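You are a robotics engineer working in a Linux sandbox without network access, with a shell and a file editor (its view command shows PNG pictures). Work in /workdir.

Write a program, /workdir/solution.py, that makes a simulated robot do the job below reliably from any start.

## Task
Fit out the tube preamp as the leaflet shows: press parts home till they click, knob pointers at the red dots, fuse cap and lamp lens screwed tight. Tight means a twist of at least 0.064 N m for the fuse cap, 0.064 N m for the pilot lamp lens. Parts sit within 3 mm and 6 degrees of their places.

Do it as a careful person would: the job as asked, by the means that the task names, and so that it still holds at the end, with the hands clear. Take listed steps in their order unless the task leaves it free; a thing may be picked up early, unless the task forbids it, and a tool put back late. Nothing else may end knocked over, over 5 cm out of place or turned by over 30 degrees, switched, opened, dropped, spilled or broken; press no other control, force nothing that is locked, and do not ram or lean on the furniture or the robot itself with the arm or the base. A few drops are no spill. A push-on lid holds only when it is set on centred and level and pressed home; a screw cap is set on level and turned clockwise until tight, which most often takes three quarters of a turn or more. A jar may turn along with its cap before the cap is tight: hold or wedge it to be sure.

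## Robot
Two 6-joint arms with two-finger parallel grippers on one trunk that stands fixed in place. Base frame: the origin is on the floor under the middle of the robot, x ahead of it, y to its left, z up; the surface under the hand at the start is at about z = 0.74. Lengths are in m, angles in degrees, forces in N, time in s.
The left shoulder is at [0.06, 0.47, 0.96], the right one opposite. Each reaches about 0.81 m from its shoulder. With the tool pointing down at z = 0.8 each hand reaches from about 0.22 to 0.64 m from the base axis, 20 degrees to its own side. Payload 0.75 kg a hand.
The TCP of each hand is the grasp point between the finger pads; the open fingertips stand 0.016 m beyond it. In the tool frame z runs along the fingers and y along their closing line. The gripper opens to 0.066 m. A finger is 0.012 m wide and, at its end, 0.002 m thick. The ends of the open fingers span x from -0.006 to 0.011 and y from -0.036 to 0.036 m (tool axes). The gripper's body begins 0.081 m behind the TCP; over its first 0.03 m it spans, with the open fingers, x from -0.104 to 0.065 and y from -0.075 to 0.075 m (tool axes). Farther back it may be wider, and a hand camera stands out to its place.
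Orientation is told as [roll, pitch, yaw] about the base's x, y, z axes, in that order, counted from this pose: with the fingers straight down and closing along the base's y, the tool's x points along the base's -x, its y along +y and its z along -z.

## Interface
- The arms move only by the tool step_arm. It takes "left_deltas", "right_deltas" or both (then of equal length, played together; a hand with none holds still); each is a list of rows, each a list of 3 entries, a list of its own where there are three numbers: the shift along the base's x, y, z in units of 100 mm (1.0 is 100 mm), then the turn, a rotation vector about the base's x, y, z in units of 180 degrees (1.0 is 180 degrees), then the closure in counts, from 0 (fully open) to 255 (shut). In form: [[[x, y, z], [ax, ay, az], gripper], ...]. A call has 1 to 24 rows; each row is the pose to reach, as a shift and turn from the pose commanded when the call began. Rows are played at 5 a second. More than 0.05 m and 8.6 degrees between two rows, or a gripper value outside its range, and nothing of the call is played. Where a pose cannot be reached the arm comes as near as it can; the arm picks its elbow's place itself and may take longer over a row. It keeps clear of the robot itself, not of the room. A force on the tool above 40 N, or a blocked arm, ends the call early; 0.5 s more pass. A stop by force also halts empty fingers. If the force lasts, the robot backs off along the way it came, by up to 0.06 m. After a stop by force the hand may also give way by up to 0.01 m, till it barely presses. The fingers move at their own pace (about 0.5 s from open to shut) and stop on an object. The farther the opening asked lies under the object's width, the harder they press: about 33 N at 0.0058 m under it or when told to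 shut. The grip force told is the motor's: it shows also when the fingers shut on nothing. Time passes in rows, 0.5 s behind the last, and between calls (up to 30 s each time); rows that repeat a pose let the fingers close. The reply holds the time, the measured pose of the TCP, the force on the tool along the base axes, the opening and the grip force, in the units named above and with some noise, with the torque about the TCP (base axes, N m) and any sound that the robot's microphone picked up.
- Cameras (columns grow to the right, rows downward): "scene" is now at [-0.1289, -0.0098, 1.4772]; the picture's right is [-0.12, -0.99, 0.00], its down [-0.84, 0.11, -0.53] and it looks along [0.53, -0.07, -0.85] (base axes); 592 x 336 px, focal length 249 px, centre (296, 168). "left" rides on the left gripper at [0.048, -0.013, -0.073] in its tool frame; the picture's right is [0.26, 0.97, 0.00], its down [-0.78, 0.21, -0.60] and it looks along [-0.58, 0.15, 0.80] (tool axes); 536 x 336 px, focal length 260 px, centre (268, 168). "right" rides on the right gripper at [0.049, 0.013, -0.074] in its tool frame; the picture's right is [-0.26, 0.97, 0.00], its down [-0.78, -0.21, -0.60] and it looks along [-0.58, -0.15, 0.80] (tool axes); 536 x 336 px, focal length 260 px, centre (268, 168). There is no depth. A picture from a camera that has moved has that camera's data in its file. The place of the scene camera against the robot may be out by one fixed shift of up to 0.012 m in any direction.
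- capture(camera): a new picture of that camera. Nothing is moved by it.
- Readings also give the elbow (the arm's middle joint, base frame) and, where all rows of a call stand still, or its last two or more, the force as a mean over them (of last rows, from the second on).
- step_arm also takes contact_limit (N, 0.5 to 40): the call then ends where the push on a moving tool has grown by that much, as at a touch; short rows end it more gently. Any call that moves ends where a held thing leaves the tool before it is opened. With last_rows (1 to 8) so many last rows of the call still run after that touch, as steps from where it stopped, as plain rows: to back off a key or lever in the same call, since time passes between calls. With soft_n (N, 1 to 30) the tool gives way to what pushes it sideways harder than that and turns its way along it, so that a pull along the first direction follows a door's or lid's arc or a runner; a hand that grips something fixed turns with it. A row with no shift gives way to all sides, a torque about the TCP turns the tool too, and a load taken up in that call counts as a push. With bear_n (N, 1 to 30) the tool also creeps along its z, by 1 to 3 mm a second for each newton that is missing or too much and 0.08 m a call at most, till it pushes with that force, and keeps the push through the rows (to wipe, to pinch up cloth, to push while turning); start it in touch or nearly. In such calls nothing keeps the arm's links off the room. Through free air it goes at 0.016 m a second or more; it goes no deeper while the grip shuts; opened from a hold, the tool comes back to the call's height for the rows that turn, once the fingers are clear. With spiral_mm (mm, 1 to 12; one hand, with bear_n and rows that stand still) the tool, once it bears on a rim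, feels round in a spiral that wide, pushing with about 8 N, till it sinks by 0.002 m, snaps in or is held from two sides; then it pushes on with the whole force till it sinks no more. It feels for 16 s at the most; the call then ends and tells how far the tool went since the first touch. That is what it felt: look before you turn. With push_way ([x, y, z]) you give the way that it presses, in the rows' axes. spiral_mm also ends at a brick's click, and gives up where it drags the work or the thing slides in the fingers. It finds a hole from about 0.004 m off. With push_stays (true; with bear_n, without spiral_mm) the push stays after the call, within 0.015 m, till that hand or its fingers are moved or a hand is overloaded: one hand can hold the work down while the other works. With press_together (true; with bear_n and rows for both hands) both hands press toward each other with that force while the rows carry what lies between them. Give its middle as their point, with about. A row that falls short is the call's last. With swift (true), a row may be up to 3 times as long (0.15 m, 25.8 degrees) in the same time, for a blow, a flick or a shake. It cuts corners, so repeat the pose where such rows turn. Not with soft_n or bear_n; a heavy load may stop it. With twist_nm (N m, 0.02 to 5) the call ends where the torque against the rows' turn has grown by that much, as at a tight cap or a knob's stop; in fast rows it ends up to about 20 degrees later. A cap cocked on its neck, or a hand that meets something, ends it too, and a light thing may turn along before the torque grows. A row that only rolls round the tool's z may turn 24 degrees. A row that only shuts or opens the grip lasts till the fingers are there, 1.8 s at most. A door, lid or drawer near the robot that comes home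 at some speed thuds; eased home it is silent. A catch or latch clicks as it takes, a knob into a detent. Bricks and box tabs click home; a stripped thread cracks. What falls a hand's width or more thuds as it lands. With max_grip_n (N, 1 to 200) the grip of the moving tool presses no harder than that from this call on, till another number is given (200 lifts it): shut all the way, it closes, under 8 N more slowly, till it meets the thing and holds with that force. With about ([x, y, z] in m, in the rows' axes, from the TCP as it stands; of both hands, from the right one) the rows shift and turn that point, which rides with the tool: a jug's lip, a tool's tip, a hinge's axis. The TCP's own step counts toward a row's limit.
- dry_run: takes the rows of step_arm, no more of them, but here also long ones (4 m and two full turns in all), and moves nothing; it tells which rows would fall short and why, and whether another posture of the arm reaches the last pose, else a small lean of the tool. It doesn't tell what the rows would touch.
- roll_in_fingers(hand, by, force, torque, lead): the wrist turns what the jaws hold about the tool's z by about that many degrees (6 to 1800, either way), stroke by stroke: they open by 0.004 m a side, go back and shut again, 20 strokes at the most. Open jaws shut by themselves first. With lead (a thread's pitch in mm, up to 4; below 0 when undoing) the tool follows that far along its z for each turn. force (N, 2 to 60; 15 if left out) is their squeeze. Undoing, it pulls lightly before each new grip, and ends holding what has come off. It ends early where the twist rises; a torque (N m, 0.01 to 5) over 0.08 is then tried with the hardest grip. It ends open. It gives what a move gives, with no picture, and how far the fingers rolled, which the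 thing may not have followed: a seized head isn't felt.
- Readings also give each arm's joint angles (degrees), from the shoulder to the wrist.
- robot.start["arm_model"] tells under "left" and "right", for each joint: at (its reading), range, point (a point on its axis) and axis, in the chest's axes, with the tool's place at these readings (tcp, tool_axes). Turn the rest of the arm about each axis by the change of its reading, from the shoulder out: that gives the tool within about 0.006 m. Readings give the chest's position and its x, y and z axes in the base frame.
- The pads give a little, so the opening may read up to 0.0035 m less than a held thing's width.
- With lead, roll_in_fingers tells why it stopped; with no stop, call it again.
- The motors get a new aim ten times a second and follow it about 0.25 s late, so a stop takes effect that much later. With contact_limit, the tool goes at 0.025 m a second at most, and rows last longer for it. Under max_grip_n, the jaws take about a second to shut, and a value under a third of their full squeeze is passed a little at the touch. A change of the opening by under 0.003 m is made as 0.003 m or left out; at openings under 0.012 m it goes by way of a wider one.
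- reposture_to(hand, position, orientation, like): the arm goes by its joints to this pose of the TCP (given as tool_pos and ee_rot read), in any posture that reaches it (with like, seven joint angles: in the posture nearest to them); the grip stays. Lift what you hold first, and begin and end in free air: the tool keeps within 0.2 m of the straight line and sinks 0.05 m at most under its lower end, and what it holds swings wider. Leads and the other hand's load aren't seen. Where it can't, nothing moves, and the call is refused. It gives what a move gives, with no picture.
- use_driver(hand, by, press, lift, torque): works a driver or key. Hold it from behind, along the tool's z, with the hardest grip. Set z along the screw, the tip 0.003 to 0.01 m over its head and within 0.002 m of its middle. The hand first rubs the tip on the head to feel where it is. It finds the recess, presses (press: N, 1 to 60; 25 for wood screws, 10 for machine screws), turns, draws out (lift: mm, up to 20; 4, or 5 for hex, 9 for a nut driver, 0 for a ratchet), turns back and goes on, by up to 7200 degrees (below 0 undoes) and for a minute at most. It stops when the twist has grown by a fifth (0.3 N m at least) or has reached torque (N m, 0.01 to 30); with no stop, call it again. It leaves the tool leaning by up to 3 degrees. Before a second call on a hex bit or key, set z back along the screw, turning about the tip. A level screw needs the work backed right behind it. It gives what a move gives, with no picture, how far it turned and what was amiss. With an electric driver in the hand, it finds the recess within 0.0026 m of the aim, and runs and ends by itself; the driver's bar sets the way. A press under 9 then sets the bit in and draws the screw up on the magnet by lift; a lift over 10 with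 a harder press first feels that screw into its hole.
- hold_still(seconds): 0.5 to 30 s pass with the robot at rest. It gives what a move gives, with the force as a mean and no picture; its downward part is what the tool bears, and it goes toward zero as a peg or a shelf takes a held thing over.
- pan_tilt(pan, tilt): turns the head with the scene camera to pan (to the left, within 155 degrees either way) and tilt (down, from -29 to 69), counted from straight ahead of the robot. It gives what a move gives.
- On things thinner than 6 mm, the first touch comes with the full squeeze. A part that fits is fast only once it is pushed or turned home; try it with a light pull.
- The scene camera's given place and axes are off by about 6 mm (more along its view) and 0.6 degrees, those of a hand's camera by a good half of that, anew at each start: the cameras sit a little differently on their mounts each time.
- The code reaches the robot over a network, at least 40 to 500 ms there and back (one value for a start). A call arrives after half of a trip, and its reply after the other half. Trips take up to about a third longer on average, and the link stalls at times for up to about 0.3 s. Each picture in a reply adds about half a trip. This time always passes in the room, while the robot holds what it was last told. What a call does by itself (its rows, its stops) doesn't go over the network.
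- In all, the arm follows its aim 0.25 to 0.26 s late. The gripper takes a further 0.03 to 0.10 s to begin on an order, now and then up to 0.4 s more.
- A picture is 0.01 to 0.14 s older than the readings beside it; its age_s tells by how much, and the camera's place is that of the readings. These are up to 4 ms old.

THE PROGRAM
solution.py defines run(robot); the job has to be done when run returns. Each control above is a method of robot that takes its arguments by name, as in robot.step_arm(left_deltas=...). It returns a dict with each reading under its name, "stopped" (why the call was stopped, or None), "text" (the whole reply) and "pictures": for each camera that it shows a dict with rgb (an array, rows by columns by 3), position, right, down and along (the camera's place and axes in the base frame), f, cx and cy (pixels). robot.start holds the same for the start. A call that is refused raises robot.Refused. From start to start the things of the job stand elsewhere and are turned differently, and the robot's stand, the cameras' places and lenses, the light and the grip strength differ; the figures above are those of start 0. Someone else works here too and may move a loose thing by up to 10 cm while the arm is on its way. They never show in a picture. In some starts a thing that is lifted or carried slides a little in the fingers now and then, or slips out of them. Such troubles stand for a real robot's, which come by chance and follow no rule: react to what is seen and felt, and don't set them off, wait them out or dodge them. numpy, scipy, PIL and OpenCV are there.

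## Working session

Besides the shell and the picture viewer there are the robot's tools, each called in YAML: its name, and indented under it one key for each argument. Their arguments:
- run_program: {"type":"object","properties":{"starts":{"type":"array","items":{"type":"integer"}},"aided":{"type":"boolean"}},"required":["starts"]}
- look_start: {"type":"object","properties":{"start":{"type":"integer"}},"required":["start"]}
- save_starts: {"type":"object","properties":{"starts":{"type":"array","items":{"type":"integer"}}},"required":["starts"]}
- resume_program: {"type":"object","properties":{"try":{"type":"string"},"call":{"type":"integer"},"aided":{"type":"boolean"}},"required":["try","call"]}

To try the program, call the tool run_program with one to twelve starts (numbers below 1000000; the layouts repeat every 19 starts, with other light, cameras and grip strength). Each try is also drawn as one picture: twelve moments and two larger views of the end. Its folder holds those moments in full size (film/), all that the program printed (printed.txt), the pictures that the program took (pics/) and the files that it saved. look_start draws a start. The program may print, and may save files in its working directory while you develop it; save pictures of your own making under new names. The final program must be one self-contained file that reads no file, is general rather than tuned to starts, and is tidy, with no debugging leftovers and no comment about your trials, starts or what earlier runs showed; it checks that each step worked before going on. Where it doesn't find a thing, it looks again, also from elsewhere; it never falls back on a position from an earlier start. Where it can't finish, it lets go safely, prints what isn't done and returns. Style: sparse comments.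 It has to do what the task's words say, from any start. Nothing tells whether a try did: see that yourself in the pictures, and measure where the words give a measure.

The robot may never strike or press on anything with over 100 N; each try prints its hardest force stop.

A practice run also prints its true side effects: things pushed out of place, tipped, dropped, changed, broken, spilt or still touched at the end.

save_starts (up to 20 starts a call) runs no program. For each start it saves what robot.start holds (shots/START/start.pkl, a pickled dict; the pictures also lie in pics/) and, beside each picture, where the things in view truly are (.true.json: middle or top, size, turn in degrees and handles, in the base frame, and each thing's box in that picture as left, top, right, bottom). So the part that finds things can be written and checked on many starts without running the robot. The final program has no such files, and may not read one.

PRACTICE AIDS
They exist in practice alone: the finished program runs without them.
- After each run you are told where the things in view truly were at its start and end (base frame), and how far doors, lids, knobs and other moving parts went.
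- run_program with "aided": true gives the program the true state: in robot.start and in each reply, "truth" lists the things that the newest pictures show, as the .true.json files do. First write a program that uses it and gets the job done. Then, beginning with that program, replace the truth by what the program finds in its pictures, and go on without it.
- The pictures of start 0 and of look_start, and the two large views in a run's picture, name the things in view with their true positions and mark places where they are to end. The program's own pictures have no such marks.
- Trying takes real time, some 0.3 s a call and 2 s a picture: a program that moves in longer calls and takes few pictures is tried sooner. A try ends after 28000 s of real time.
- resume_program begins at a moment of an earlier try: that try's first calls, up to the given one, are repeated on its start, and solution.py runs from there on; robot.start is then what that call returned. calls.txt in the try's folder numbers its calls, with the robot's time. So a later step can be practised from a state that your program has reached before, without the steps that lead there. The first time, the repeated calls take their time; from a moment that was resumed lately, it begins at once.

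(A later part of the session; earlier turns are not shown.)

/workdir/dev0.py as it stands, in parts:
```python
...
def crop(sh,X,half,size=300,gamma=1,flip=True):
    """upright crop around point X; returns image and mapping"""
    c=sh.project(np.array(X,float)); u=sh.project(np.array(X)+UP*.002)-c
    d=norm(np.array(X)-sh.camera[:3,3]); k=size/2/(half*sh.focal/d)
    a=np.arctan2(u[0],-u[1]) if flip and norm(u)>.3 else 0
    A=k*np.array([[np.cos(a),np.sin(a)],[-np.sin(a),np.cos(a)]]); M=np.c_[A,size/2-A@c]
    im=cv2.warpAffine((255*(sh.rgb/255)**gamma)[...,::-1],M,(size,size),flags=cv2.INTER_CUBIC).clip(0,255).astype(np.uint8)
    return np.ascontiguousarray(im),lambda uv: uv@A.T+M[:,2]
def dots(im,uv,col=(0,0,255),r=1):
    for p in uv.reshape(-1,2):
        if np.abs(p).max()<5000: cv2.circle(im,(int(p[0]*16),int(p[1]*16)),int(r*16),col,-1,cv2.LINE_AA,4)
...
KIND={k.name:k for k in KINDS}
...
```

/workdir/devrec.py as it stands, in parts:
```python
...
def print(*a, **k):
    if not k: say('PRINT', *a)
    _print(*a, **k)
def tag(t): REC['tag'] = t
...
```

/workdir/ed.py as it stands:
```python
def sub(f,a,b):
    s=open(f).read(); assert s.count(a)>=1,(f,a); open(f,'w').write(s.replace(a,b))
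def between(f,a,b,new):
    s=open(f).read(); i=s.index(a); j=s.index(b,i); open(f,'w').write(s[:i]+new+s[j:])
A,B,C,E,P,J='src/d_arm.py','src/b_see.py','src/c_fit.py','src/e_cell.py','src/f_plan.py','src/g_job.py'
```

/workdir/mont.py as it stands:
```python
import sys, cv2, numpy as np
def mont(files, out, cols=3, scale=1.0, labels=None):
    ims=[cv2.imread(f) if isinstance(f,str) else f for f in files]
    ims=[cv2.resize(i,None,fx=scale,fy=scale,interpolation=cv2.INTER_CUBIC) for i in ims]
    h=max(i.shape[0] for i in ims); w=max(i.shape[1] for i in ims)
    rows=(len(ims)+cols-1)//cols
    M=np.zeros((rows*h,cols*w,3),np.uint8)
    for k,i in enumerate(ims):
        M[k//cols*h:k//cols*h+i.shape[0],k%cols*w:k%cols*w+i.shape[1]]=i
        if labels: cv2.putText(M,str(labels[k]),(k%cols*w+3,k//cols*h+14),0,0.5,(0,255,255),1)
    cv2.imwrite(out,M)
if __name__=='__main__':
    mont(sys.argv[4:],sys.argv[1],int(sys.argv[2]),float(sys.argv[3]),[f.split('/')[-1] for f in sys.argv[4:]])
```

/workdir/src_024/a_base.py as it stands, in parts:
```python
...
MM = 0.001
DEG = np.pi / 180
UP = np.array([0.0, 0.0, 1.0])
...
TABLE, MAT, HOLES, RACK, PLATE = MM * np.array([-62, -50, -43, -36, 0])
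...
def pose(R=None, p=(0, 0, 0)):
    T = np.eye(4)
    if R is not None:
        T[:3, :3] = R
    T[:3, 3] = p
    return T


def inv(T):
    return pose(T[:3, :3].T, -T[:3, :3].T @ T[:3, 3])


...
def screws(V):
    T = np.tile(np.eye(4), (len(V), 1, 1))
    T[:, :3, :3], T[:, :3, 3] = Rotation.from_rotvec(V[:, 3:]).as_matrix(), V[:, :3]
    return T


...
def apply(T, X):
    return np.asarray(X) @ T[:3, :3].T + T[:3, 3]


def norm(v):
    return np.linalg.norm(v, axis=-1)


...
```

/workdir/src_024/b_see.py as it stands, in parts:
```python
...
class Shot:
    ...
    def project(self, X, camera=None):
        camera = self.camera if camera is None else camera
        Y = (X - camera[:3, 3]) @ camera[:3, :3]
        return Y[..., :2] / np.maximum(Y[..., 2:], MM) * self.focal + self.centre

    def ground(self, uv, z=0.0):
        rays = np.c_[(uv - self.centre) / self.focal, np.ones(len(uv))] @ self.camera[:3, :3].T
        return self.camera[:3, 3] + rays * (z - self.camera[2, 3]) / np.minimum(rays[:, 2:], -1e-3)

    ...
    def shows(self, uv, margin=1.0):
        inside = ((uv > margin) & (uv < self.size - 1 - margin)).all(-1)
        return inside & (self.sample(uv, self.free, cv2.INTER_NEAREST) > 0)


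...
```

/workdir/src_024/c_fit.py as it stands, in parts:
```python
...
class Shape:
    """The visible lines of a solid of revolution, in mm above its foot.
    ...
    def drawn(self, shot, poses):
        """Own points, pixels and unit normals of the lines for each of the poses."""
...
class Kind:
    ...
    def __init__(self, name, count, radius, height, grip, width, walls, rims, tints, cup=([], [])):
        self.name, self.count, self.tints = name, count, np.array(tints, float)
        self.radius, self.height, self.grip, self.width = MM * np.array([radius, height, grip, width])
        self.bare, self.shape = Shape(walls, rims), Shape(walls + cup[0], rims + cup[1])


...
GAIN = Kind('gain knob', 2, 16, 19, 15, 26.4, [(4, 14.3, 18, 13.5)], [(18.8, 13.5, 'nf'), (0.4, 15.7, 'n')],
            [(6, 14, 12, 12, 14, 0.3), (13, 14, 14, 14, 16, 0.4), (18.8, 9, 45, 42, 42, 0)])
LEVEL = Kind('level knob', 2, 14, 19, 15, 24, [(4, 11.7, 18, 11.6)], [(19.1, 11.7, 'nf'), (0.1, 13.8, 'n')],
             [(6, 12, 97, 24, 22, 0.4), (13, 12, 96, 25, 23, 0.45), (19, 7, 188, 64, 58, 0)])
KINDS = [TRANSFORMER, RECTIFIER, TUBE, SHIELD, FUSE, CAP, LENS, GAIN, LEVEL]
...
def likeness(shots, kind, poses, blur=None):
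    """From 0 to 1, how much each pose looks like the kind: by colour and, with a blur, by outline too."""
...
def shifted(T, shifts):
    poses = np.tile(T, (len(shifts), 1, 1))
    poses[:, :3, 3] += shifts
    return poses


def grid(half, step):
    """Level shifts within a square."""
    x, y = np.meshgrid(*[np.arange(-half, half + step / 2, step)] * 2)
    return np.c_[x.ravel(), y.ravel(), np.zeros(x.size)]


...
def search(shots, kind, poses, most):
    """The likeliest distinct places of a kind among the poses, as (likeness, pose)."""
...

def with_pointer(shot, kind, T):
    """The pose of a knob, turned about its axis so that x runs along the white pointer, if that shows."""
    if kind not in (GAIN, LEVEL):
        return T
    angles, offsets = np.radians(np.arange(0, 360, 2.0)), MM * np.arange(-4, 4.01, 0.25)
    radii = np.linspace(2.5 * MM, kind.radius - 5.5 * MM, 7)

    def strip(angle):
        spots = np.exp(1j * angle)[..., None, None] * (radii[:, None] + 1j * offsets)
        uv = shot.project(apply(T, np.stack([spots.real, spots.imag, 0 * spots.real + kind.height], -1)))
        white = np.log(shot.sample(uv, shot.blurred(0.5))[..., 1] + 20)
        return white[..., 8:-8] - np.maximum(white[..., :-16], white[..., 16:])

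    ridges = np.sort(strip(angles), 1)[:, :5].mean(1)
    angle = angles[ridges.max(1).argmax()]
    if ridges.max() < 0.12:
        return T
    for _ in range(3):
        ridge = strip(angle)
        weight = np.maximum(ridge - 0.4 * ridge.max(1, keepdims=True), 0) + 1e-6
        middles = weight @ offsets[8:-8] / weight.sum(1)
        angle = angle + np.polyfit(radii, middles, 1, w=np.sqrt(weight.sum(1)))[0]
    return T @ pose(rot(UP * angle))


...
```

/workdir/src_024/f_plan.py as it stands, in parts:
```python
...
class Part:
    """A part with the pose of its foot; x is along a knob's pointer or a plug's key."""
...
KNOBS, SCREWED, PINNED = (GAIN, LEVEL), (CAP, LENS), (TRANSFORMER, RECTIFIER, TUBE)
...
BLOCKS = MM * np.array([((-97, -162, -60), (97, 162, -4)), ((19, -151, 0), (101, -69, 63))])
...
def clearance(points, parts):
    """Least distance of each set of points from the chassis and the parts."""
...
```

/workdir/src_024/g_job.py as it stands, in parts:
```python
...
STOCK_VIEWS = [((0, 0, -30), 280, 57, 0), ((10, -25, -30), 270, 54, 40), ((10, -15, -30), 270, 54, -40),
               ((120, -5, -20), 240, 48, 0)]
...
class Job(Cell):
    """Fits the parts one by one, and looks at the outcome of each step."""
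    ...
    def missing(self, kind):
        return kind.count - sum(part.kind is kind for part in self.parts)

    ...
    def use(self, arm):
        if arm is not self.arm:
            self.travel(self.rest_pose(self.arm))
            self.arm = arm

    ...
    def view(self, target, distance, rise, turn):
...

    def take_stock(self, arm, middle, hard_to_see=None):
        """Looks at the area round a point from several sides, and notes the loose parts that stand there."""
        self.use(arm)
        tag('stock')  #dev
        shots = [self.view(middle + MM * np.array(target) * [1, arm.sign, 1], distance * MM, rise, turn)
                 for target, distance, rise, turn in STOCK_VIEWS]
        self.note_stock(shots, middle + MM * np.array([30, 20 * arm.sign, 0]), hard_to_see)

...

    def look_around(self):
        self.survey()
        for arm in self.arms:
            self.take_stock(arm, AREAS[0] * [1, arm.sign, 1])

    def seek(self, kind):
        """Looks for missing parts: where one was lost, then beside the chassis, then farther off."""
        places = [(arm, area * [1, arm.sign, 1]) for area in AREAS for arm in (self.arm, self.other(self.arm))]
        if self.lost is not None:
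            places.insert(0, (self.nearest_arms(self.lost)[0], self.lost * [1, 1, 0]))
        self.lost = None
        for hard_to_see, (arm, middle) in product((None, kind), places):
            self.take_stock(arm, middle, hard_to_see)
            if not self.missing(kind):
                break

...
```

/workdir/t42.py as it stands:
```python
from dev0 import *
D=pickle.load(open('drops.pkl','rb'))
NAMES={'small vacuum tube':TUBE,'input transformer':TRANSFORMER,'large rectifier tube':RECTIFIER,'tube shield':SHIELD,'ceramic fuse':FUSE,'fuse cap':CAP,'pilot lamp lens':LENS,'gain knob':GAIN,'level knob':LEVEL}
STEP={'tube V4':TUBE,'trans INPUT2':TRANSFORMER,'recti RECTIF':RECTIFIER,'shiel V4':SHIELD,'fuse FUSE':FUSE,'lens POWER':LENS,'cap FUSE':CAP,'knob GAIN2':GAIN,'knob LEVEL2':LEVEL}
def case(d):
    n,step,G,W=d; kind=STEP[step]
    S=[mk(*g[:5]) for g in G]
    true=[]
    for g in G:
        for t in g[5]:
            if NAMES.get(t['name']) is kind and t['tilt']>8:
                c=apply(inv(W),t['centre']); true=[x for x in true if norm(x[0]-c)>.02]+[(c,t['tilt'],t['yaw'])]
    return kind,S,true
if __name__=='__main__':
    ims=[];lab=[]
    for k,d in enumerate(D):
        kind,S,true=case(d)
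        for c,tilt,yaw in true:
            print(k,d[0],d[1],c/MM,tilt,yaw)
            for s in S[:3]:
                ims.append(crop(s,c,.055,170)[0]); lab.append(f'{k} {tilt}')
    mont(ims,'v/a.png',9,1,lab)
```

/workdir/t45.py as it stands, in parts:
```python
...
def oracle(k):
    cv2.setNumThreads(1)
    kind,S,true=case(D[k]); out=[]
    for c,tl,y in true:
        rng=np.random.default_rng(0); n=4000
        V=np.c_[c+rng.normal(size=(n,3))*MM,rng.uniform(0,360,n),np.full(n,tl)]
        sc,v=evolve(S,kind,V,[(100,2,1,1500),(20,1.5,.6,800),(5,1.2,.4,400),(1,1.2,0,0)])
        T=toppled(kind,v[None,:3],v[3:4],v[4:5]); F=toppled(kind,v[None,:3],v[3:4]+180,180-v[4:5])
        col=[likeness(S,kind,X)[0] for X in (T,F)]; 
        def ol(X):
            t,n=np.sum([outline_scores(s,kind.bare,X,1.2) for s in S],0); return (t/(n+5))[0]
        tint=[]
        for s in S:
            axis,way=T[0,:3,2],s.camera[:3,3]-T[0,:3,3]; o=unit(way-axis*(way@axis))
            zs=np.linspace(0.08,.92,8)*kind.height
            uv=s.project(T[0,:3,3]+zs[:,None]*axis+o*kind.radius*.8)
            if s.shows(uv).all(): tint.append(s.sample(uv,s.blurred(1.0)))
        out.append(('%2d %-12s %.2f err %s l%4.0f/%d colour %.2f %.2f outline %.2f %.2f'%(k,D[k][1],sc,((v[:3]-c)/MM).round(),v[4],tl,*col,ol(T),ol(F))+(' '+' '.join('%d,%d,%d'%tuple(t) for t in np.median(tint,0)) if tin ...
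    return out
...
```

View /workdir/v/a.png

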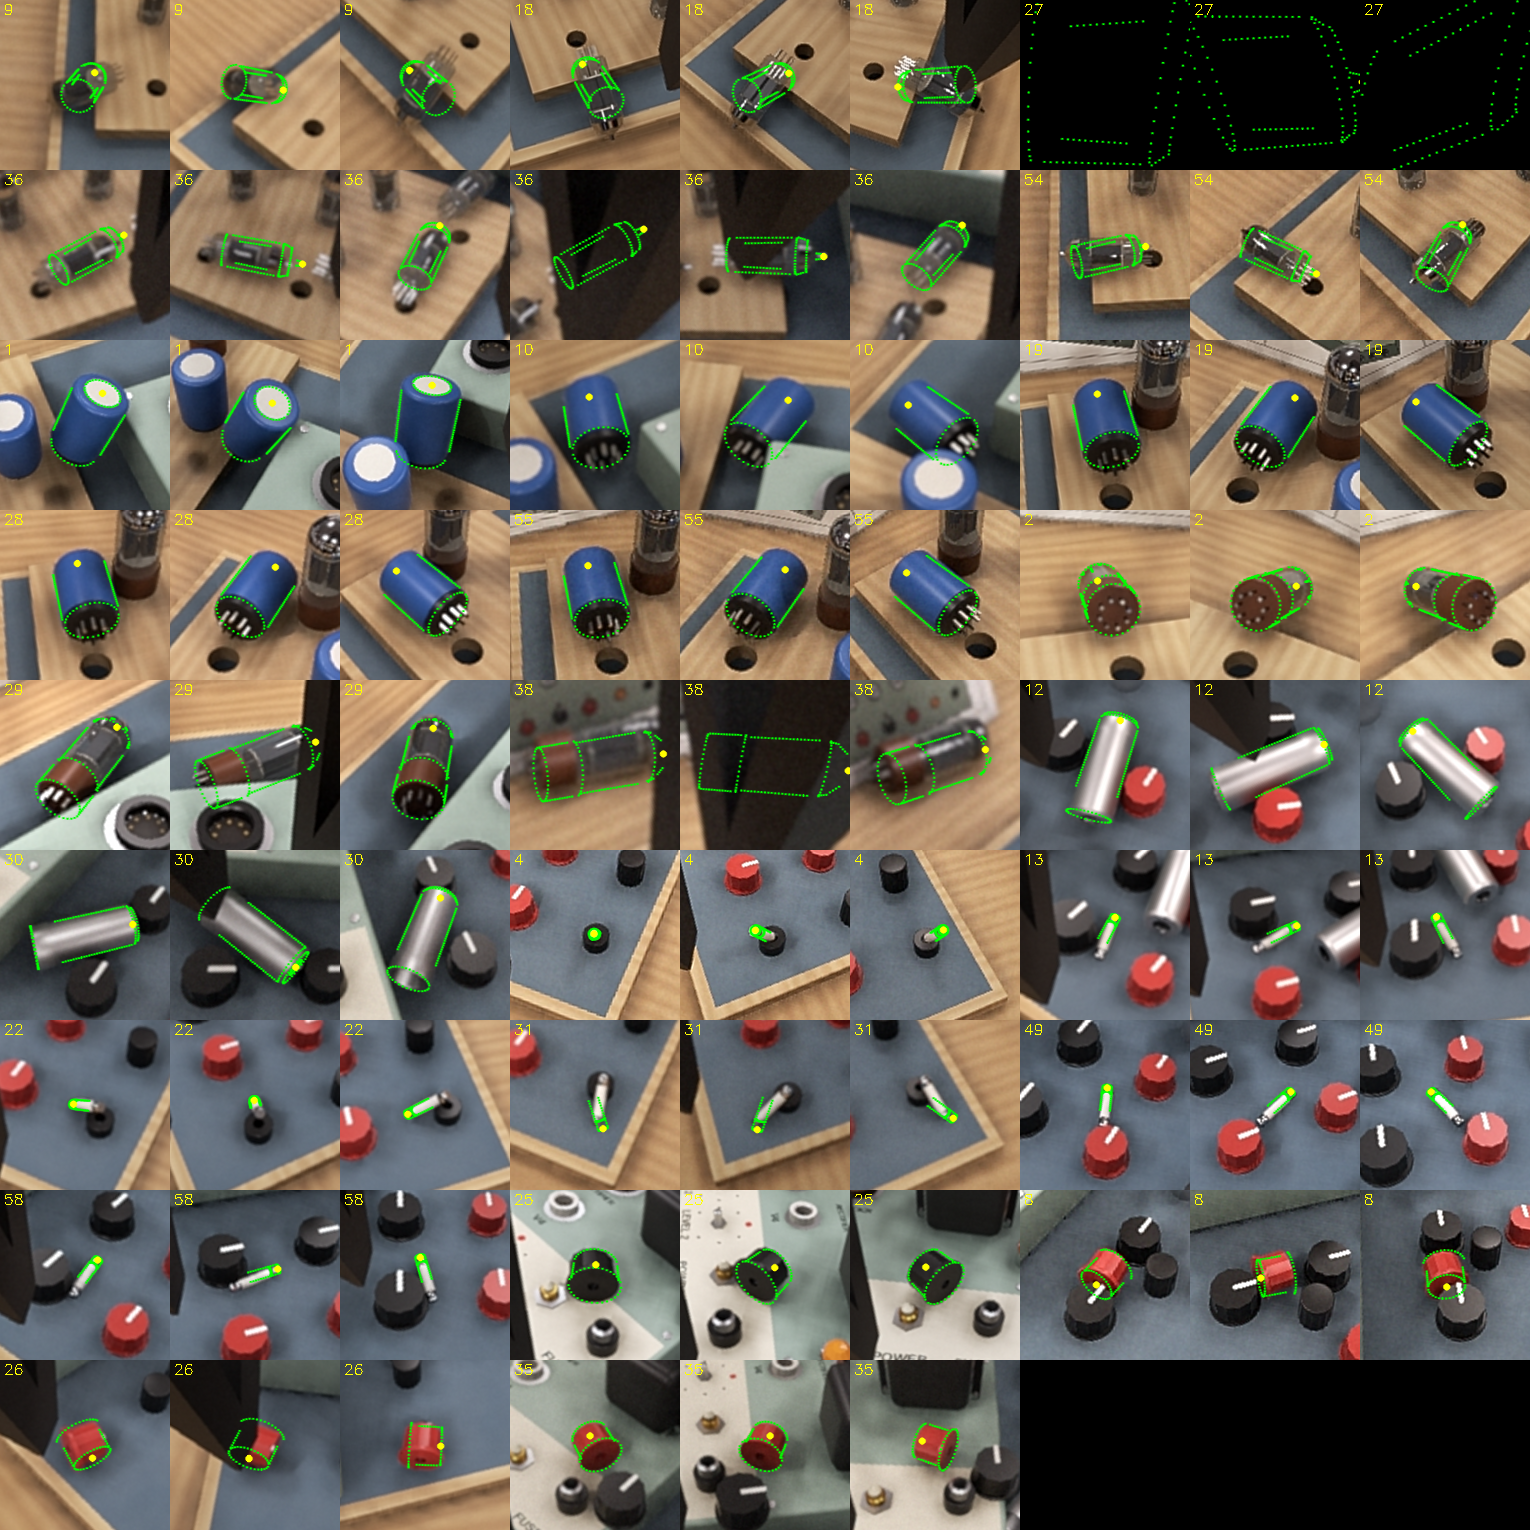

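```bash
cd /workdir; python3 - <<'F'
from ed import *
sub(C,'''def with_pointer(shot, kind, T):
    """The pose of a knob, turned about its axis so that x runs along the white pointer, if that shows."""
    if kind not in (GAIN, LEVEL):
''','''def upright(T):
    return T[2, 2] > np.cos(12 * DEG)


def tipped(heading, lean):
    """Axes of a part whose top leans toward a heading (degrees)."""
    return Rotation.from_euler('ZY', [heading, lean], degrees=True).as_matrix()


def bearings(T):
    """The heading and lean of a part's axis, in degrees."""
    x, y, z = T[:3, 2]
    return np.arctan2(y, x) / DEG, np.arctan2(np.hypot(x, y), z) / DEG


def jostled(kind, poses, size, many):
    """The poses and many more that are near them; some are turned end for end."""
    rng = np.random.default_rng(many)
    V = size * rng.normal(size=(many, 6)) * [MM, MM, MM, 3 * DEG, 3 * DEG, 0]
    V[::8, 3] += np.pi
    return np.r_[poses, rng.choice(poses, many) @ kind.middle @ screws(V) @ inv(kind.middle)]


def search_fallen(shots, kind, spots):
    """As search, for a part that lies or leans at one of the spots."""
    poses = np.concatenate([shifted(pose(tipped(heading, lean)) @ inv(kind.middle), spots + UP * kind.radius)
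                            for heading in range(0, 360, 30) for lean in (30, 90, 120)])
    poses = jostled(kind, poses[np.argsort(-likeness(shots, kind, poses))[:2000]], 3, 20000)
    found = []
    for _, T in search(shots, kind, poses, 6):
        poses = T[None]
        for size, blur in ((3, 2.0), (2, 2.0), (1.2, 1.5), (0.7, 1.2), (0.4, 1.2)):
            poses = jostled(kind, poses, size, 500)
            scores = likeness(shots, kind, poses, blur)
            poses = poses[np.argsort(-scores)[:12]]
        heading, lean = bearings(poses[0])
        middle = pose(tipped(heading, 90 if abs(lean - 90) < 14 else lean), (poses[0] @ kind.middle)[:3, 3])
        found.append((scores.max(), middle @ inv(kind.middle)))
    return [(score, T) for score, T in found if not upright(T)]


def with_pointer(shot, kind, T):
    """The pose of a knob, turned about its axis so that x runs along the white pointer, if that shows."""
    if kind not in (GAIN, LEVEL) or T[2, 2] < 0.7:
''')
sub(C,'''        self.bare, self.shape = Shape(walls, rims)''','''        self.middle = pose(None, UP * self.height / 2)
        self.bare, self.shape = Shape(walls, rims)''')
between(J,"    def take_stock(","    def look_around",'''    def take_stock(self, arm, middle, sought=None, eager=False):
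        """Looks at the area round a point from several sides, and notes the loose parts there."""
        self.use(arm)
        tag('stock')  #dev
        shots = [self.view(middle + MM * np.array(target) * [1, arm.sign, 1], distance * MM, rise, turn)
                 for target, distance, rise, turn in STOCK_VIEWS]
        self.note_stock(shots, middle + MM * np.array([30, 20 * arm.sign, 0]), sought, eager)

    def vacant(self, middle, step, level):
        """Spots round a point, within reach, where a part may rest at that level."""
        spots = middle + grid(0.18, step)
        spots = spots[np.minimum(*[arm.distance(spots) for arm in self.arms]) < 0.79]
        spots = spots[(np.abs(spots[:, :2]) < BLOCKS[0, 1, :2]).all(1) == (level == PLATE)] + UP * level
        return spots[clearance(spots[:, None] + UP * 0.01, self.parts) > 8 * MM] if len(spots) else spots

    def note_stock(self, shots, middle, sought, eager):
        self.parts = [part for part in self.parts if part.seated or norm((part.pose[:3, 3] - middle)[:2]) > 0.15
                      or likeness(shots, part.kind, shifted(part.pose, grid(3 * MM, MM)), 1.2).max() > 0.25]
        sure = [part.kind for part in self.parts if part.likeness > 0.5]
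        wanted, found = {kind: kind.count - sure.count(kind) for kind in KINDS}, []
        for level in (TABLE, MAT, HOLES, PLATE):
            poses = shifted(np.eye(4), self.vacant(middle, 3 * MM, level))
            found += [(score - 0.04 * (level != (HOLES if kind in PINNED else MAT)), kind, T)
                      for kind in KINDS if wanted[kind] and len(poses)
                      for score, T in search(shots, kind, poses, wanted[kind] + 1)]
        if sought:
            spots = np.concatenate([self.vacant(middle, 6 * MM, level) for level in (TABLE, MAT, RACK, PLATE)])
            found += [(score - 0.06, sought, T) for score, T in search_fallen(shots, sought, spots)]
        REC['found'] = found  #dev
        for score, kind, T in sorted(found, key=lambda entry: -entry[0]):
            needed = 0.34 - 0.07 * (eager and kind is sought) + 0.03 * sum(norm(T[:3, 3] - self.losses) < 0.012)
            if score < needed or clearance(apply(T, [UP * 0.01, UP * kind.height / 2]), self.parts) < 0.7 * kind.radius:
                continue
            if not self.missing(kind):
                weakest = min((part for part in self.parts if part.kind is kind), key=lambda part: part.likeness)
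                if score < weakest.likeness + 0.05:
                    continue
                say('replaced', weakest.pose[:3, 3] / MM)  #dev
                self.parts.remove(weakest)
            for shot in shots:
                T = with_pointer(shot, kind, T)
            say('found %.2f' % score, kind.name, T[:3, 3] / MM, 'h%.0f l%.0f' % bearings(T))  #dev
            self.parts.append(Part(kind, T, score))

''')
sub(J,"""        for hard_to_see, (arm, middle) in product((None, kind), places):
            self.take_stock(arm, middle, hard_to_see)
""","""        for eager, (arm, middle) in product((False, True), places):
            self.take_stock(arm, middle, kind, eager)
""")
F
cat > t46.py <<'F'
from t42 import *
import time,types
from multiprocessing import Pool
REC={}
def say(*a): pass
def draw(S,kind,T):
    ims=[]
    for s in S[:3]:
        im,m=crop(s,apply(T,UP*kind.height/2),.055,170)
        dots(im,m(kind.bare.drawn(s,T[None])[1]),(0,255,0),.6); dots(im,m(s.project(apply(T,UP*kind.height))),(0,255,255),3); ims.append(im)
    return ims
import dev0; dev0.REC=REC; dev0.say=say
def job(k):
    cv2.setNumThreads(1)
    kind,S,true=case(D[k]); t=time.time(); W=D[k][3]; side=D[k][2][-1][8]
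    J=Job.__new__(Job); J.losses=np.zeros((0,3))
    J.parts=[Part(KIND[n],T,.6) for n,T,_,_ in D[k][2][-1][7]]
    same=[p for p in J.parts if p.kind is kind]
    if len(same)==kind.count: return '%2d none missing'%k,[],k
    J.arms=[types.SimpleNamespace(distance=lambda p,y=y: norm(apply(W,p)-[.06,y,.96])) for y in (.47,-.47)]
    s=S[0]; middle=np.r_[s.ground(s.centre[None],-.03)[0,:2],0]+MM*np.array([30,20*(1 if side=='left' else -1),0])
    old=list(J.parts); J.note_stock(S,middle,kind,False); new=[p for p in J.parts if p not in old and p.kind is kind]
    txt='%2d %-12s'%(k,D[k][1])
    for p in new:
        c=(p.pose@kind.middle)[:3,3]
        txt+=' %.2f %s l%.0f'%(p.likeness,(c/MM).round(),bearings(p.pose)[1])
        if true: txt+=' err%.0f'%min(norm(c-x[0])/MM for x in true)
    txt+=' | true '+' '.join('%s l%d'%((c/MM).round(),tl) for c,tl,y in true)
    fl=sorted([(sc,T) for sc,kd,T in REC['found'] if not upright(T)],key=lambda e:-e[0])
    fl=[(sc,T) for sc,T in fl if all(norm((T@kind.middle-p.pose@kind.middle)[:3,3])>.02 for p in J.parts)]
    txt+=' | other fallen '+' '.join('%.2f%s'%(sc,'*' if any(norm((T@kind.middle)[:3,3]-x[0])<.012 for x in true) else '') for sc,T in fl[:3])+' %.0fs'%(time.time()-t)
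    return txt,sum([draw(S,kind,p.pose) for p in new if not upright(p.pose)],[]),k
if __name__=='__main__':
    R=Pool(2).map(job,sorted(range(len(D)),key=lambda k:(k%9,k)),1)
    for r in R: print(re.sub(r'\.(?=[ \]])','',re.sub(' +',' ',r[0])))
    mont([i for r in R for i in r[1]],'v/a.png',9,1,[r[2] for r in R for i in r[1]])
F
sed -i '1a import re' t46.py; time OMP_NUM_THREADS=1 python3 t46.py
```

```text
 0 tube V4 0.43 [ -3 236 -14] l0 | true | other fallen 0.36 0.35 0.34 7s
 9 tube V4 | true [-44 349 -30] l127 | other fallen 0.31 0.31 0.31 7s
18 tube V4 0.43 [-29 209 -51] l167 err109 | true [-84 301 -32] l119 | other fallen 0.39 0.34 0.32 6s
27 tube V4 0.35 [ 39 222 -43] l23 err358 | true [-315 275 -52] l90 | other fallen 0.34 0.32 0.30 6s
36 tube V4 0.38 [ 21 212 -28] l122 err49 0.35 [190 259 -14] l0 err225 | true [-36 274 -26] l90 [-27 203 -26] l90 | other fallen 0.35 0.35 0.33 6s
45 tube V4 0.41 [ -3 236 -14] l0 | true | other fallen 0.37 0.36 0.36 6s
54 tube V4 | true [-41 331 -26] l90 | other fallen 0.33* 0.32* 0.29 6s
 1 trans INPUT2 0.52 [ 82 183 -9] l22 err2 | true [ 84 183 -9] l23 | other fallen 0.25 5s
10 trans INPUT2 0.39 [137 165 -22] l133 err13 | true [129 167 -32] l90 | other fallen 0.32 0.32 0.31 5s
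19 trans INPUT2 0.51 [133 305 -19] l90 err4 | true [129 304 -18] l90 | other fallen 0.37 0.36 5s
28 trans INPUT2 0.46 [133 305 -18] l90 err4 | true [129 305 -18] l90 | other fallen 0.40 0.37 0.36 5s
37 trans INPUT2 0.59 [ 91 272 -14] l0 | true | other fallen 0.29 0.27 0.24 5s
46 trans INPUT2 0.57 [ 94 273 -14] l0 | true | other fallen 0.36 0.36 0.34 6s
55 trans INPUT2 0.50 [130 311 -19] l90 err4 | true [127 310 -18] l90 | other fallen 0.35 6s
 2 recti RECTIF 0.43 [208 273 -34] l123 err3 | true [210 272 -32] l122 | other fallen 0.26 0.24 0.23 7s
11 recti RECTIF 0.44 [145 202 -2] l0 | true | other fallen 0.30 0.24 0.23 8s
20 recti RECTIF | true | other fallen 0.33 0.32 0.32 7s
29 recti RECTIF | true [139 30 -34] l92 | other fallen 0.33* 0.30 0.30 7s
38 recti RECTIF 0.38 [235 130 -20] l56 err45 | true [269 120 -47] l92 | other fallen 0.33* 0.27 0.22 6s
47 recti RECTIF | true | other fallen 0.34 0.30 0.29 6s
56 recti RECTIF | true | other fallen 0.33 0.32 0.31 7s
 3 shiel V4 0.57 [-157 -62 -30] l0 | true | other fallen 0.28 0.27 0.27 9s
12 shiel V4 | true [ 13 -248 -37] l90 | other fallen 0.34 0.33 0.31 9s
21 shiel V4 0.61 [ 51 -246 -19] l0 | true | other fallen 9s
30 shiel V4 0.35 [148 -54 -24] l125 err223 | true [ -27 -192 -37] l90 | other fallen 0.36 0.31 9s
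39 shiel V4 0.60 [ 79 -279 -19] l0 | true | other fallen 0.38 0.35 0.34 9s
48 shiel V4 0.63 [ 75 -282 -19] l0 | true | other fallen 0.38 0.38 0.36 8s
57 shiel V4 0.57 [-124 -78 -30] l0 | true | other fallen 0.39 0.38 0.33 9s
 4 fuse FUSE 0.45 [ -53 -338 -32] l26 err7 | true [ -58 -337 -27] l32 | other fallen 0.18 7s
13 fuse FUSE 0.44 [ -81 -143 7] l114 err114 | true [ -39 -234 -47] l90 | other fallen 0.31 0.31 0.29 8s
22 fuse FUSE 0.35 [ -48 -323 -36] l136 err2 | true [ -46 -323 -38] l130 | other fallen 7s
31 fuse FUSE 0.39 [ -9 -206 -28] l140 err144 | true [ -62 -340 -38] l128 | other fallen 0.33* 8s
40 fuse FUSE | true | other fallen 0.30 0.28 0.26 7s
49 fuse FUSE 0.41 [ -80 -149 13] l113 err136 | true [ -19 -256 -47] l90 | other fallen 0.35 0.31 0.29 6s
58 fuse FUSE | true [ -33 -231 -47] l90 | other fallen 0.35 0.31 0.31 7s
 5 lens POWER 0.61 [ 90 -333 -41] l14 | true | other fallen 0.26 6s
14 lens POWER 0.54 [ 85 -335 -37] l21 | true | other fallen 6s
23 lens POWER 0.46 [ 3 -157 10] l0 | true | other fallen 0.37 0.29 0.21 7s
32 lens POWER 0.50 [ 69 -273 -40] l0 | true | other fallen 0.21 7s
41 lens POWER 0.51 [ 20 -185 -39] l19 | true | other fallen 0.28 0.27 0.25 6s
50 lens POWER 0.61 [ 155 -334 -40] l0 | true | other fallen 6s
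59 lens POWER 0.53 [ 77 -296 -38] l28 | true | other fallen 0.27 0.23 7s
 6 cap FUSE 0.59 [ -3 -243 -38] l0 | true | other fallen 0.34 0.33 7s
15 cap FUSE 0.59 [ 12 -301 -38] l0 | true | other fallen 0.38 0.33 8s
24 cap FUSE 0.54 [ -16 -213 -38] l0 | true | other fallen 0.35 0.33 0.26 7s
33 cap FUSE 0.56 [ -3 -242 -38] l0 | true | other fallen 0.43 0.42 0.39 9s
42 cap FUSE 0.41 [ -10 -267 -41] l41 | true | other fallen 0.35 0.35 0.34 7s
51 cap FUSE 0.51 [ 2 -245 -36] l17 | true | other fallen 0.41 0.28 6s
60 cap FUSE 0.64 [ 15 -334 -38] l0 | true | other fallen 0.41 0.32 0.29 7s
 7 knob GAIN2 0.54 [ -46 -220 -40] l0 | true | other fallen 0.29 0.28 0.26 7s
16 knob GAIN2 0.55 [ -51 -216 -41] l0 | true | other fallen 0.34 0.33 0.26 7s
25 knob GAIN2 0.37 [ -56 -321 -23] l127 err230 | true [-35 -95 14] l93 | other fallen 0.37 0.29 0.28 7s
34 knob GAIN2 0.44 [ -41 -153 10] l0 | true | other fallen 0.40 0.39 0.32 8s
43 knob GAIN2 0.56 [ -48 -219 -41] l0 | true | other fallen 0.34 0.27 0.25 7s
52 knob GAIN2 0.57 [ -49 -214 -41] l0 | true | other fallen 0.31 0.29 0.29 6s
61 knob GAIN2 0.56 [ -48 -215 -41] l0 | true | other fallen 0.33 0.31 0.31 7s
 8 knob LEVEL2 0.44 [ -19 -210 -38] l28 err4 | true [ -23 -211 -37] l93 | other fallen 5s
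17 knob LEVEL2 0.66 [ -51 -276 -41] l0 | true | other fallen 5s
26 knob LEVEL2 0.45 [ -75 -210 -40] l0 err4 | true [ -77 -211 -37] l93 | other fallen 0.34 7s
35 knob LEVEL2 0.54 [ -23 -116 13] l90 err1 | true [ -24 -116 13] l93 | other fallen 7s
44 knob LEVEL2 0.60 [ -77 -267 -40] l0 | true | other fallen 6s
53 knob LEVEL2 0.50 [ -32 -158 10] l0 | true | other fallen 5s
62 knob LEVEL2 0.52 [ -25 -192 -40] l0 | true | other fallen 0.33 0.31 7s
real	3m36.818s
user	6m50.428s
sys	0m9.393s
```

```bash
cd /workdir; cp src_024/g_job.py src/g_job.py; python3 - <<'F'
from ed import *
between(C,"def search_fallen(","def with_pointer",'''def search_dropped(shots, kind, spots, most):
    """As search, for a part that may stand, lie or lean at one of the spots."""
    poses = np.concatenate([shifted(pose(tipped(heading, lean)) @ inv(kind.middle), spots + UP * kind.radius)
                            for heading in range(0, 360, 30) for lean in (30, 90, 120)])
    for keep, blur, size in ((4000, None, 2.5), (1500, None, 0), (100, 2.5, 2)):
        poses = jostled(kind, poses[np.argsort(-likeness(shots, kind, poses, blur))[:keep * most]], size, 0)
    found = []
    return found


''')
F
cat > t47.py <<'F'
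from t42 import *
import time,types,re
from multiprocessing import Pool
def best_of(shots,kind,poses,blur,keep):
    heading,lean=bearings(poses.transpose(1,2,0))
    s=likeness(shots,kind,poses,blur)-0.004*np.minimum(abs((lean+45)%90-45),20)
    o=np.argsort(-s)[:keep]
    return s[o],poses[o]
def sd(shots,kind,spots,most):
    poses = np.concatenate([shifted(pose(tipped(heading, lean)) @ inv(kind.middle), spots + UP * kind.radius)
                            for heading in range(0, 360, 30) for lean in (30, 90, 120)])
    _,poses=best_of(shots,kind,poses,None,K0)
    _,poses=best_of(shots,kind,jostled(kind,poses,2,K1),None,K2)
    scores,poses=best_of(shots,kind,poses,B,K2)
    found=[]
    while len(found)<most and len(poses):
        near=norm((poses@kind.middle-poses[0]@kind.middle)[:,:3,3])<kind.radius+0.01
        own,poses=poses[near][:20],poses[~near]
        for size, blur in ((3, 2.0), (2, 2.0), (1.2, 1.5), (0.7, 1.2), (0.4, 1.2)):
            scores,own=best_of(shots,kind,jostled(kind,own,size,500),blur,12)
        found.append((scores[0],own[0]))
    return sorted(found,key=lambda e:-e[0])
K0,K1,K2,B=eval(sys.argv[1])
def job(k):
    cv2.setNumThreads(1)
    kind,S,true=case(D[k]); t=time.time(); W=D[k][3]; side=D[k][2][-1][8]
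    if not true or k==27: return None
    parts=[Part(KIND[n],T,.6) for n,T,_,_ in D[k][2][-1][7]]
    s=S[0]; middle=np.r_[s.ground(s.centre[None],-.03)[0,:2],0]
    P=[]
    for level in (TABLE,MAT,RACK,PLATE):
        spots=middle+grid(.14,6*MM)
        spots = spots[(np.abs(spots[:, :2]) < BLOCKS[0, 1, :2]).all(1) == (level == PLATE)] + UP * level
        if len(spots): P.append(spots[clearance(spots[:, None] + UP * 0.01, parts) > 8 * MM])
    F=sd(S,kind,np.concatenate(P),8)
    F=[(sc,T) for sc,T in F if clearance((T@kind.middle)[None,:3,3],parts)>.5*kind.radius]
    return '%2d %-12s l%3d '%(k,D[k][1],true[0][1])+' '.join('%.2f%s'%(sc,'*(%.0f)'%bearings(T)[1] if any(norm((T@kind.middle)[:3,3]-x[0])<.012 for x in true) else '') for sc,T in F[:5])+' %.0fs'%(time.time()-t)
for r in Pool(2).map(job,sorted(range(len(D)),key=lambda k:(k%9,k)),1):
    if r: print(r)
F
time OMP_NUM_THREADS=1 python3 t47.py "20000,100000,30000,2.5"
```

```text
 9 tube V4      l127 0.39 0.39 0.39 0.37 0.36 12s
18 tube V4      l119 0.40 0.39 0.38 0.38 0.38 13s
36 tube V4      l 90 0.45 0.44 0.43 0.43 0.41 12s
54 tube V4      l 90 0.39 0.37 0.36 0.36 0.36 12s
 1 trans INPUT2 l 23 0.50*(21) 0.26 0.25 0.24 0.23 11s
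10 trans INPUT2 l 90 0.41*(90) 0.36 0.30 0.29 0.27 10s
19 trans INPUT2 l 90 0.57*(90) 0.45 0.39 0.37 0.32 10s
28 trans INPUT2 l 90 0.52*(90) 0.37 0.31 0.31 0.25 10s
55 trans INPUT2 l 90 0.56*(90) 0.41 0.32 0.32 0.28 11s
 2 recti RECTIF l122 0.41*(123) 0.35 0.31 0.31 0.31 13s
29 recti RECTIF l 92 0.38*(93) 0.34 0.33 0.31 0.27 13s
38 recti RECTIF l 92 0.39*(90) 0.32 0.31 0.31 0.30 13s
12 shiel V4     l 90 0.42 0.34 0.34 0.34 0.33 14s
30 shiel V4     l 90 0.49*(90) 0.41 0.39 0.36 0.35 15s
 4 fuse FUSE    l 32 0.43*(25) 0.27 0.23 0.22 0.22 11s
13 fuse FUSE    l 90 0.41 0.36 0.34 0.34 0.34 11s
22 fuse FUSE    l130 0.33*(137) 0.32*(139) 0.24 0.23 0.21 10s
31 fuse FUSE    l128 0.32*(91) 0.25*(91) 0.24 0.23 0.23 11s
49 fuse FUSE    l 90 0.38 0.38 0.38*(92) 0.28 0.23 12s
58 fuse FUSE    l 90 0.35*(91) 0.34 0.32 0.30 0.24 11s
25 knob GAIN2   l 93 0.54*(90) 0.34 0.33 0.26 8s
 8 knob LEVEL2  l 93 0.42*(28) 0.28 0.24 0.23 0.10 7s
26 knob LEVEL2  l 93 0.47*(0) 0.38*(85) 0.36 0.28 0.19 7s
35 knob LEVEL2  l 93 0.58*(92) 0.42 0.11 0.10 0.09 7s
real	2m15.219s
user	4m19.166s
sys	0m1.745s
```

```bash
cd /workdir && cp src_022/final.txt solution.py && wc solution.py && ls && cat final.sh plan.sh && wc -l src/*
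```

```text
 1629 10078 78977 solution.py
D.pkl
Q.pkl
S5.pkl
SH.pkl
T.pkl
X.pkl
X2.pkl
air.py
air2.py
c1.py
c2.py
cache20.py
cal.pkl
cp.py
design.py
dev0.py
devrec.py
drops.pkl
e1.py
ed.py
exp1.py
exp2.py
exp3.py
exp4.py
exp5.py
exp6.py
f1.py
f2.py
f3.py
f4.py
fake.py
fg.py
fg2.py
fg3.py
final.sh
ikfit.py
im1.py
im2.py
kin.py
lg.py
lg.sh
lg2.py
lib0.py
loc.pkl
m1.py
m2.py
m3.py
m4.py
m5.py
mk.sh
mkseq.py
mont.py
pics
plan.sh
plan_.py
plot.py
runs
sect.py
sf.py
sf2.py
sh1.py
sh2.py
shots
solution.py
src
src_014
src_015
src_019
src_020
src_021
src_022
src_024
st.py
start0
t.py
t10.py
t11.py
t12.py
t13.py
t14.py
t15.py
t16.py
t17.py
t18.py
t2.py
t20.py
t21.py
t22.py
t23.py
t24.py
t25.py
t26.py
t27.py
t28.py
t29.py
t3.py
t30.py
t31.py
t32.py
t33.py
t34.py
t35.py
t36.py
t4.py
t40.py
t41.py
t42.py
t43.py
t44.py
t45.py
t46.py
t47.py
t5.py
t6.py
t7.py
t8.py
t9.py
tf.py
tints.pkl
trk.pkl
v
vis0.py
#!/bin/bash
cd /workdir; cat src/[a-z]_*.py | grep -v '#dev$' > solution.py; python3 -c "import ast;ast.parse(open('solution.py').read())"; wc -l solution.py
grep -nE "\b(say|tag|step|describe|truth_of)\(|REC\b|truth|#dev" solution.py
#!/bin/bash
cd /workdir; python3 - "$1" > plan_.py <<'F'
import pickle,sys
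P=eval(sys.argv[1]); K={}
for n in P:
    s=pickle.load(open(f'shots/{n}/start.pkl','rb')); K[n]=round(s['left_tool_pos'][0]*1e4+s['right_tool_pos'][1]*1e4)
print('PLAN, KEYS =',P,',',K)
F
cat plan_.py; ./mk.sh devrec.py plan_.py sect.py
  145 src/a_base.py
  187 src/b_see.py
  322 src/c_fit.py
  325 src/d_arm.py
   62 src/e_cell.py
  128 src/f_plan.py
  517 src/g_job.py
   19 src/z_run.py
 1705 total
```

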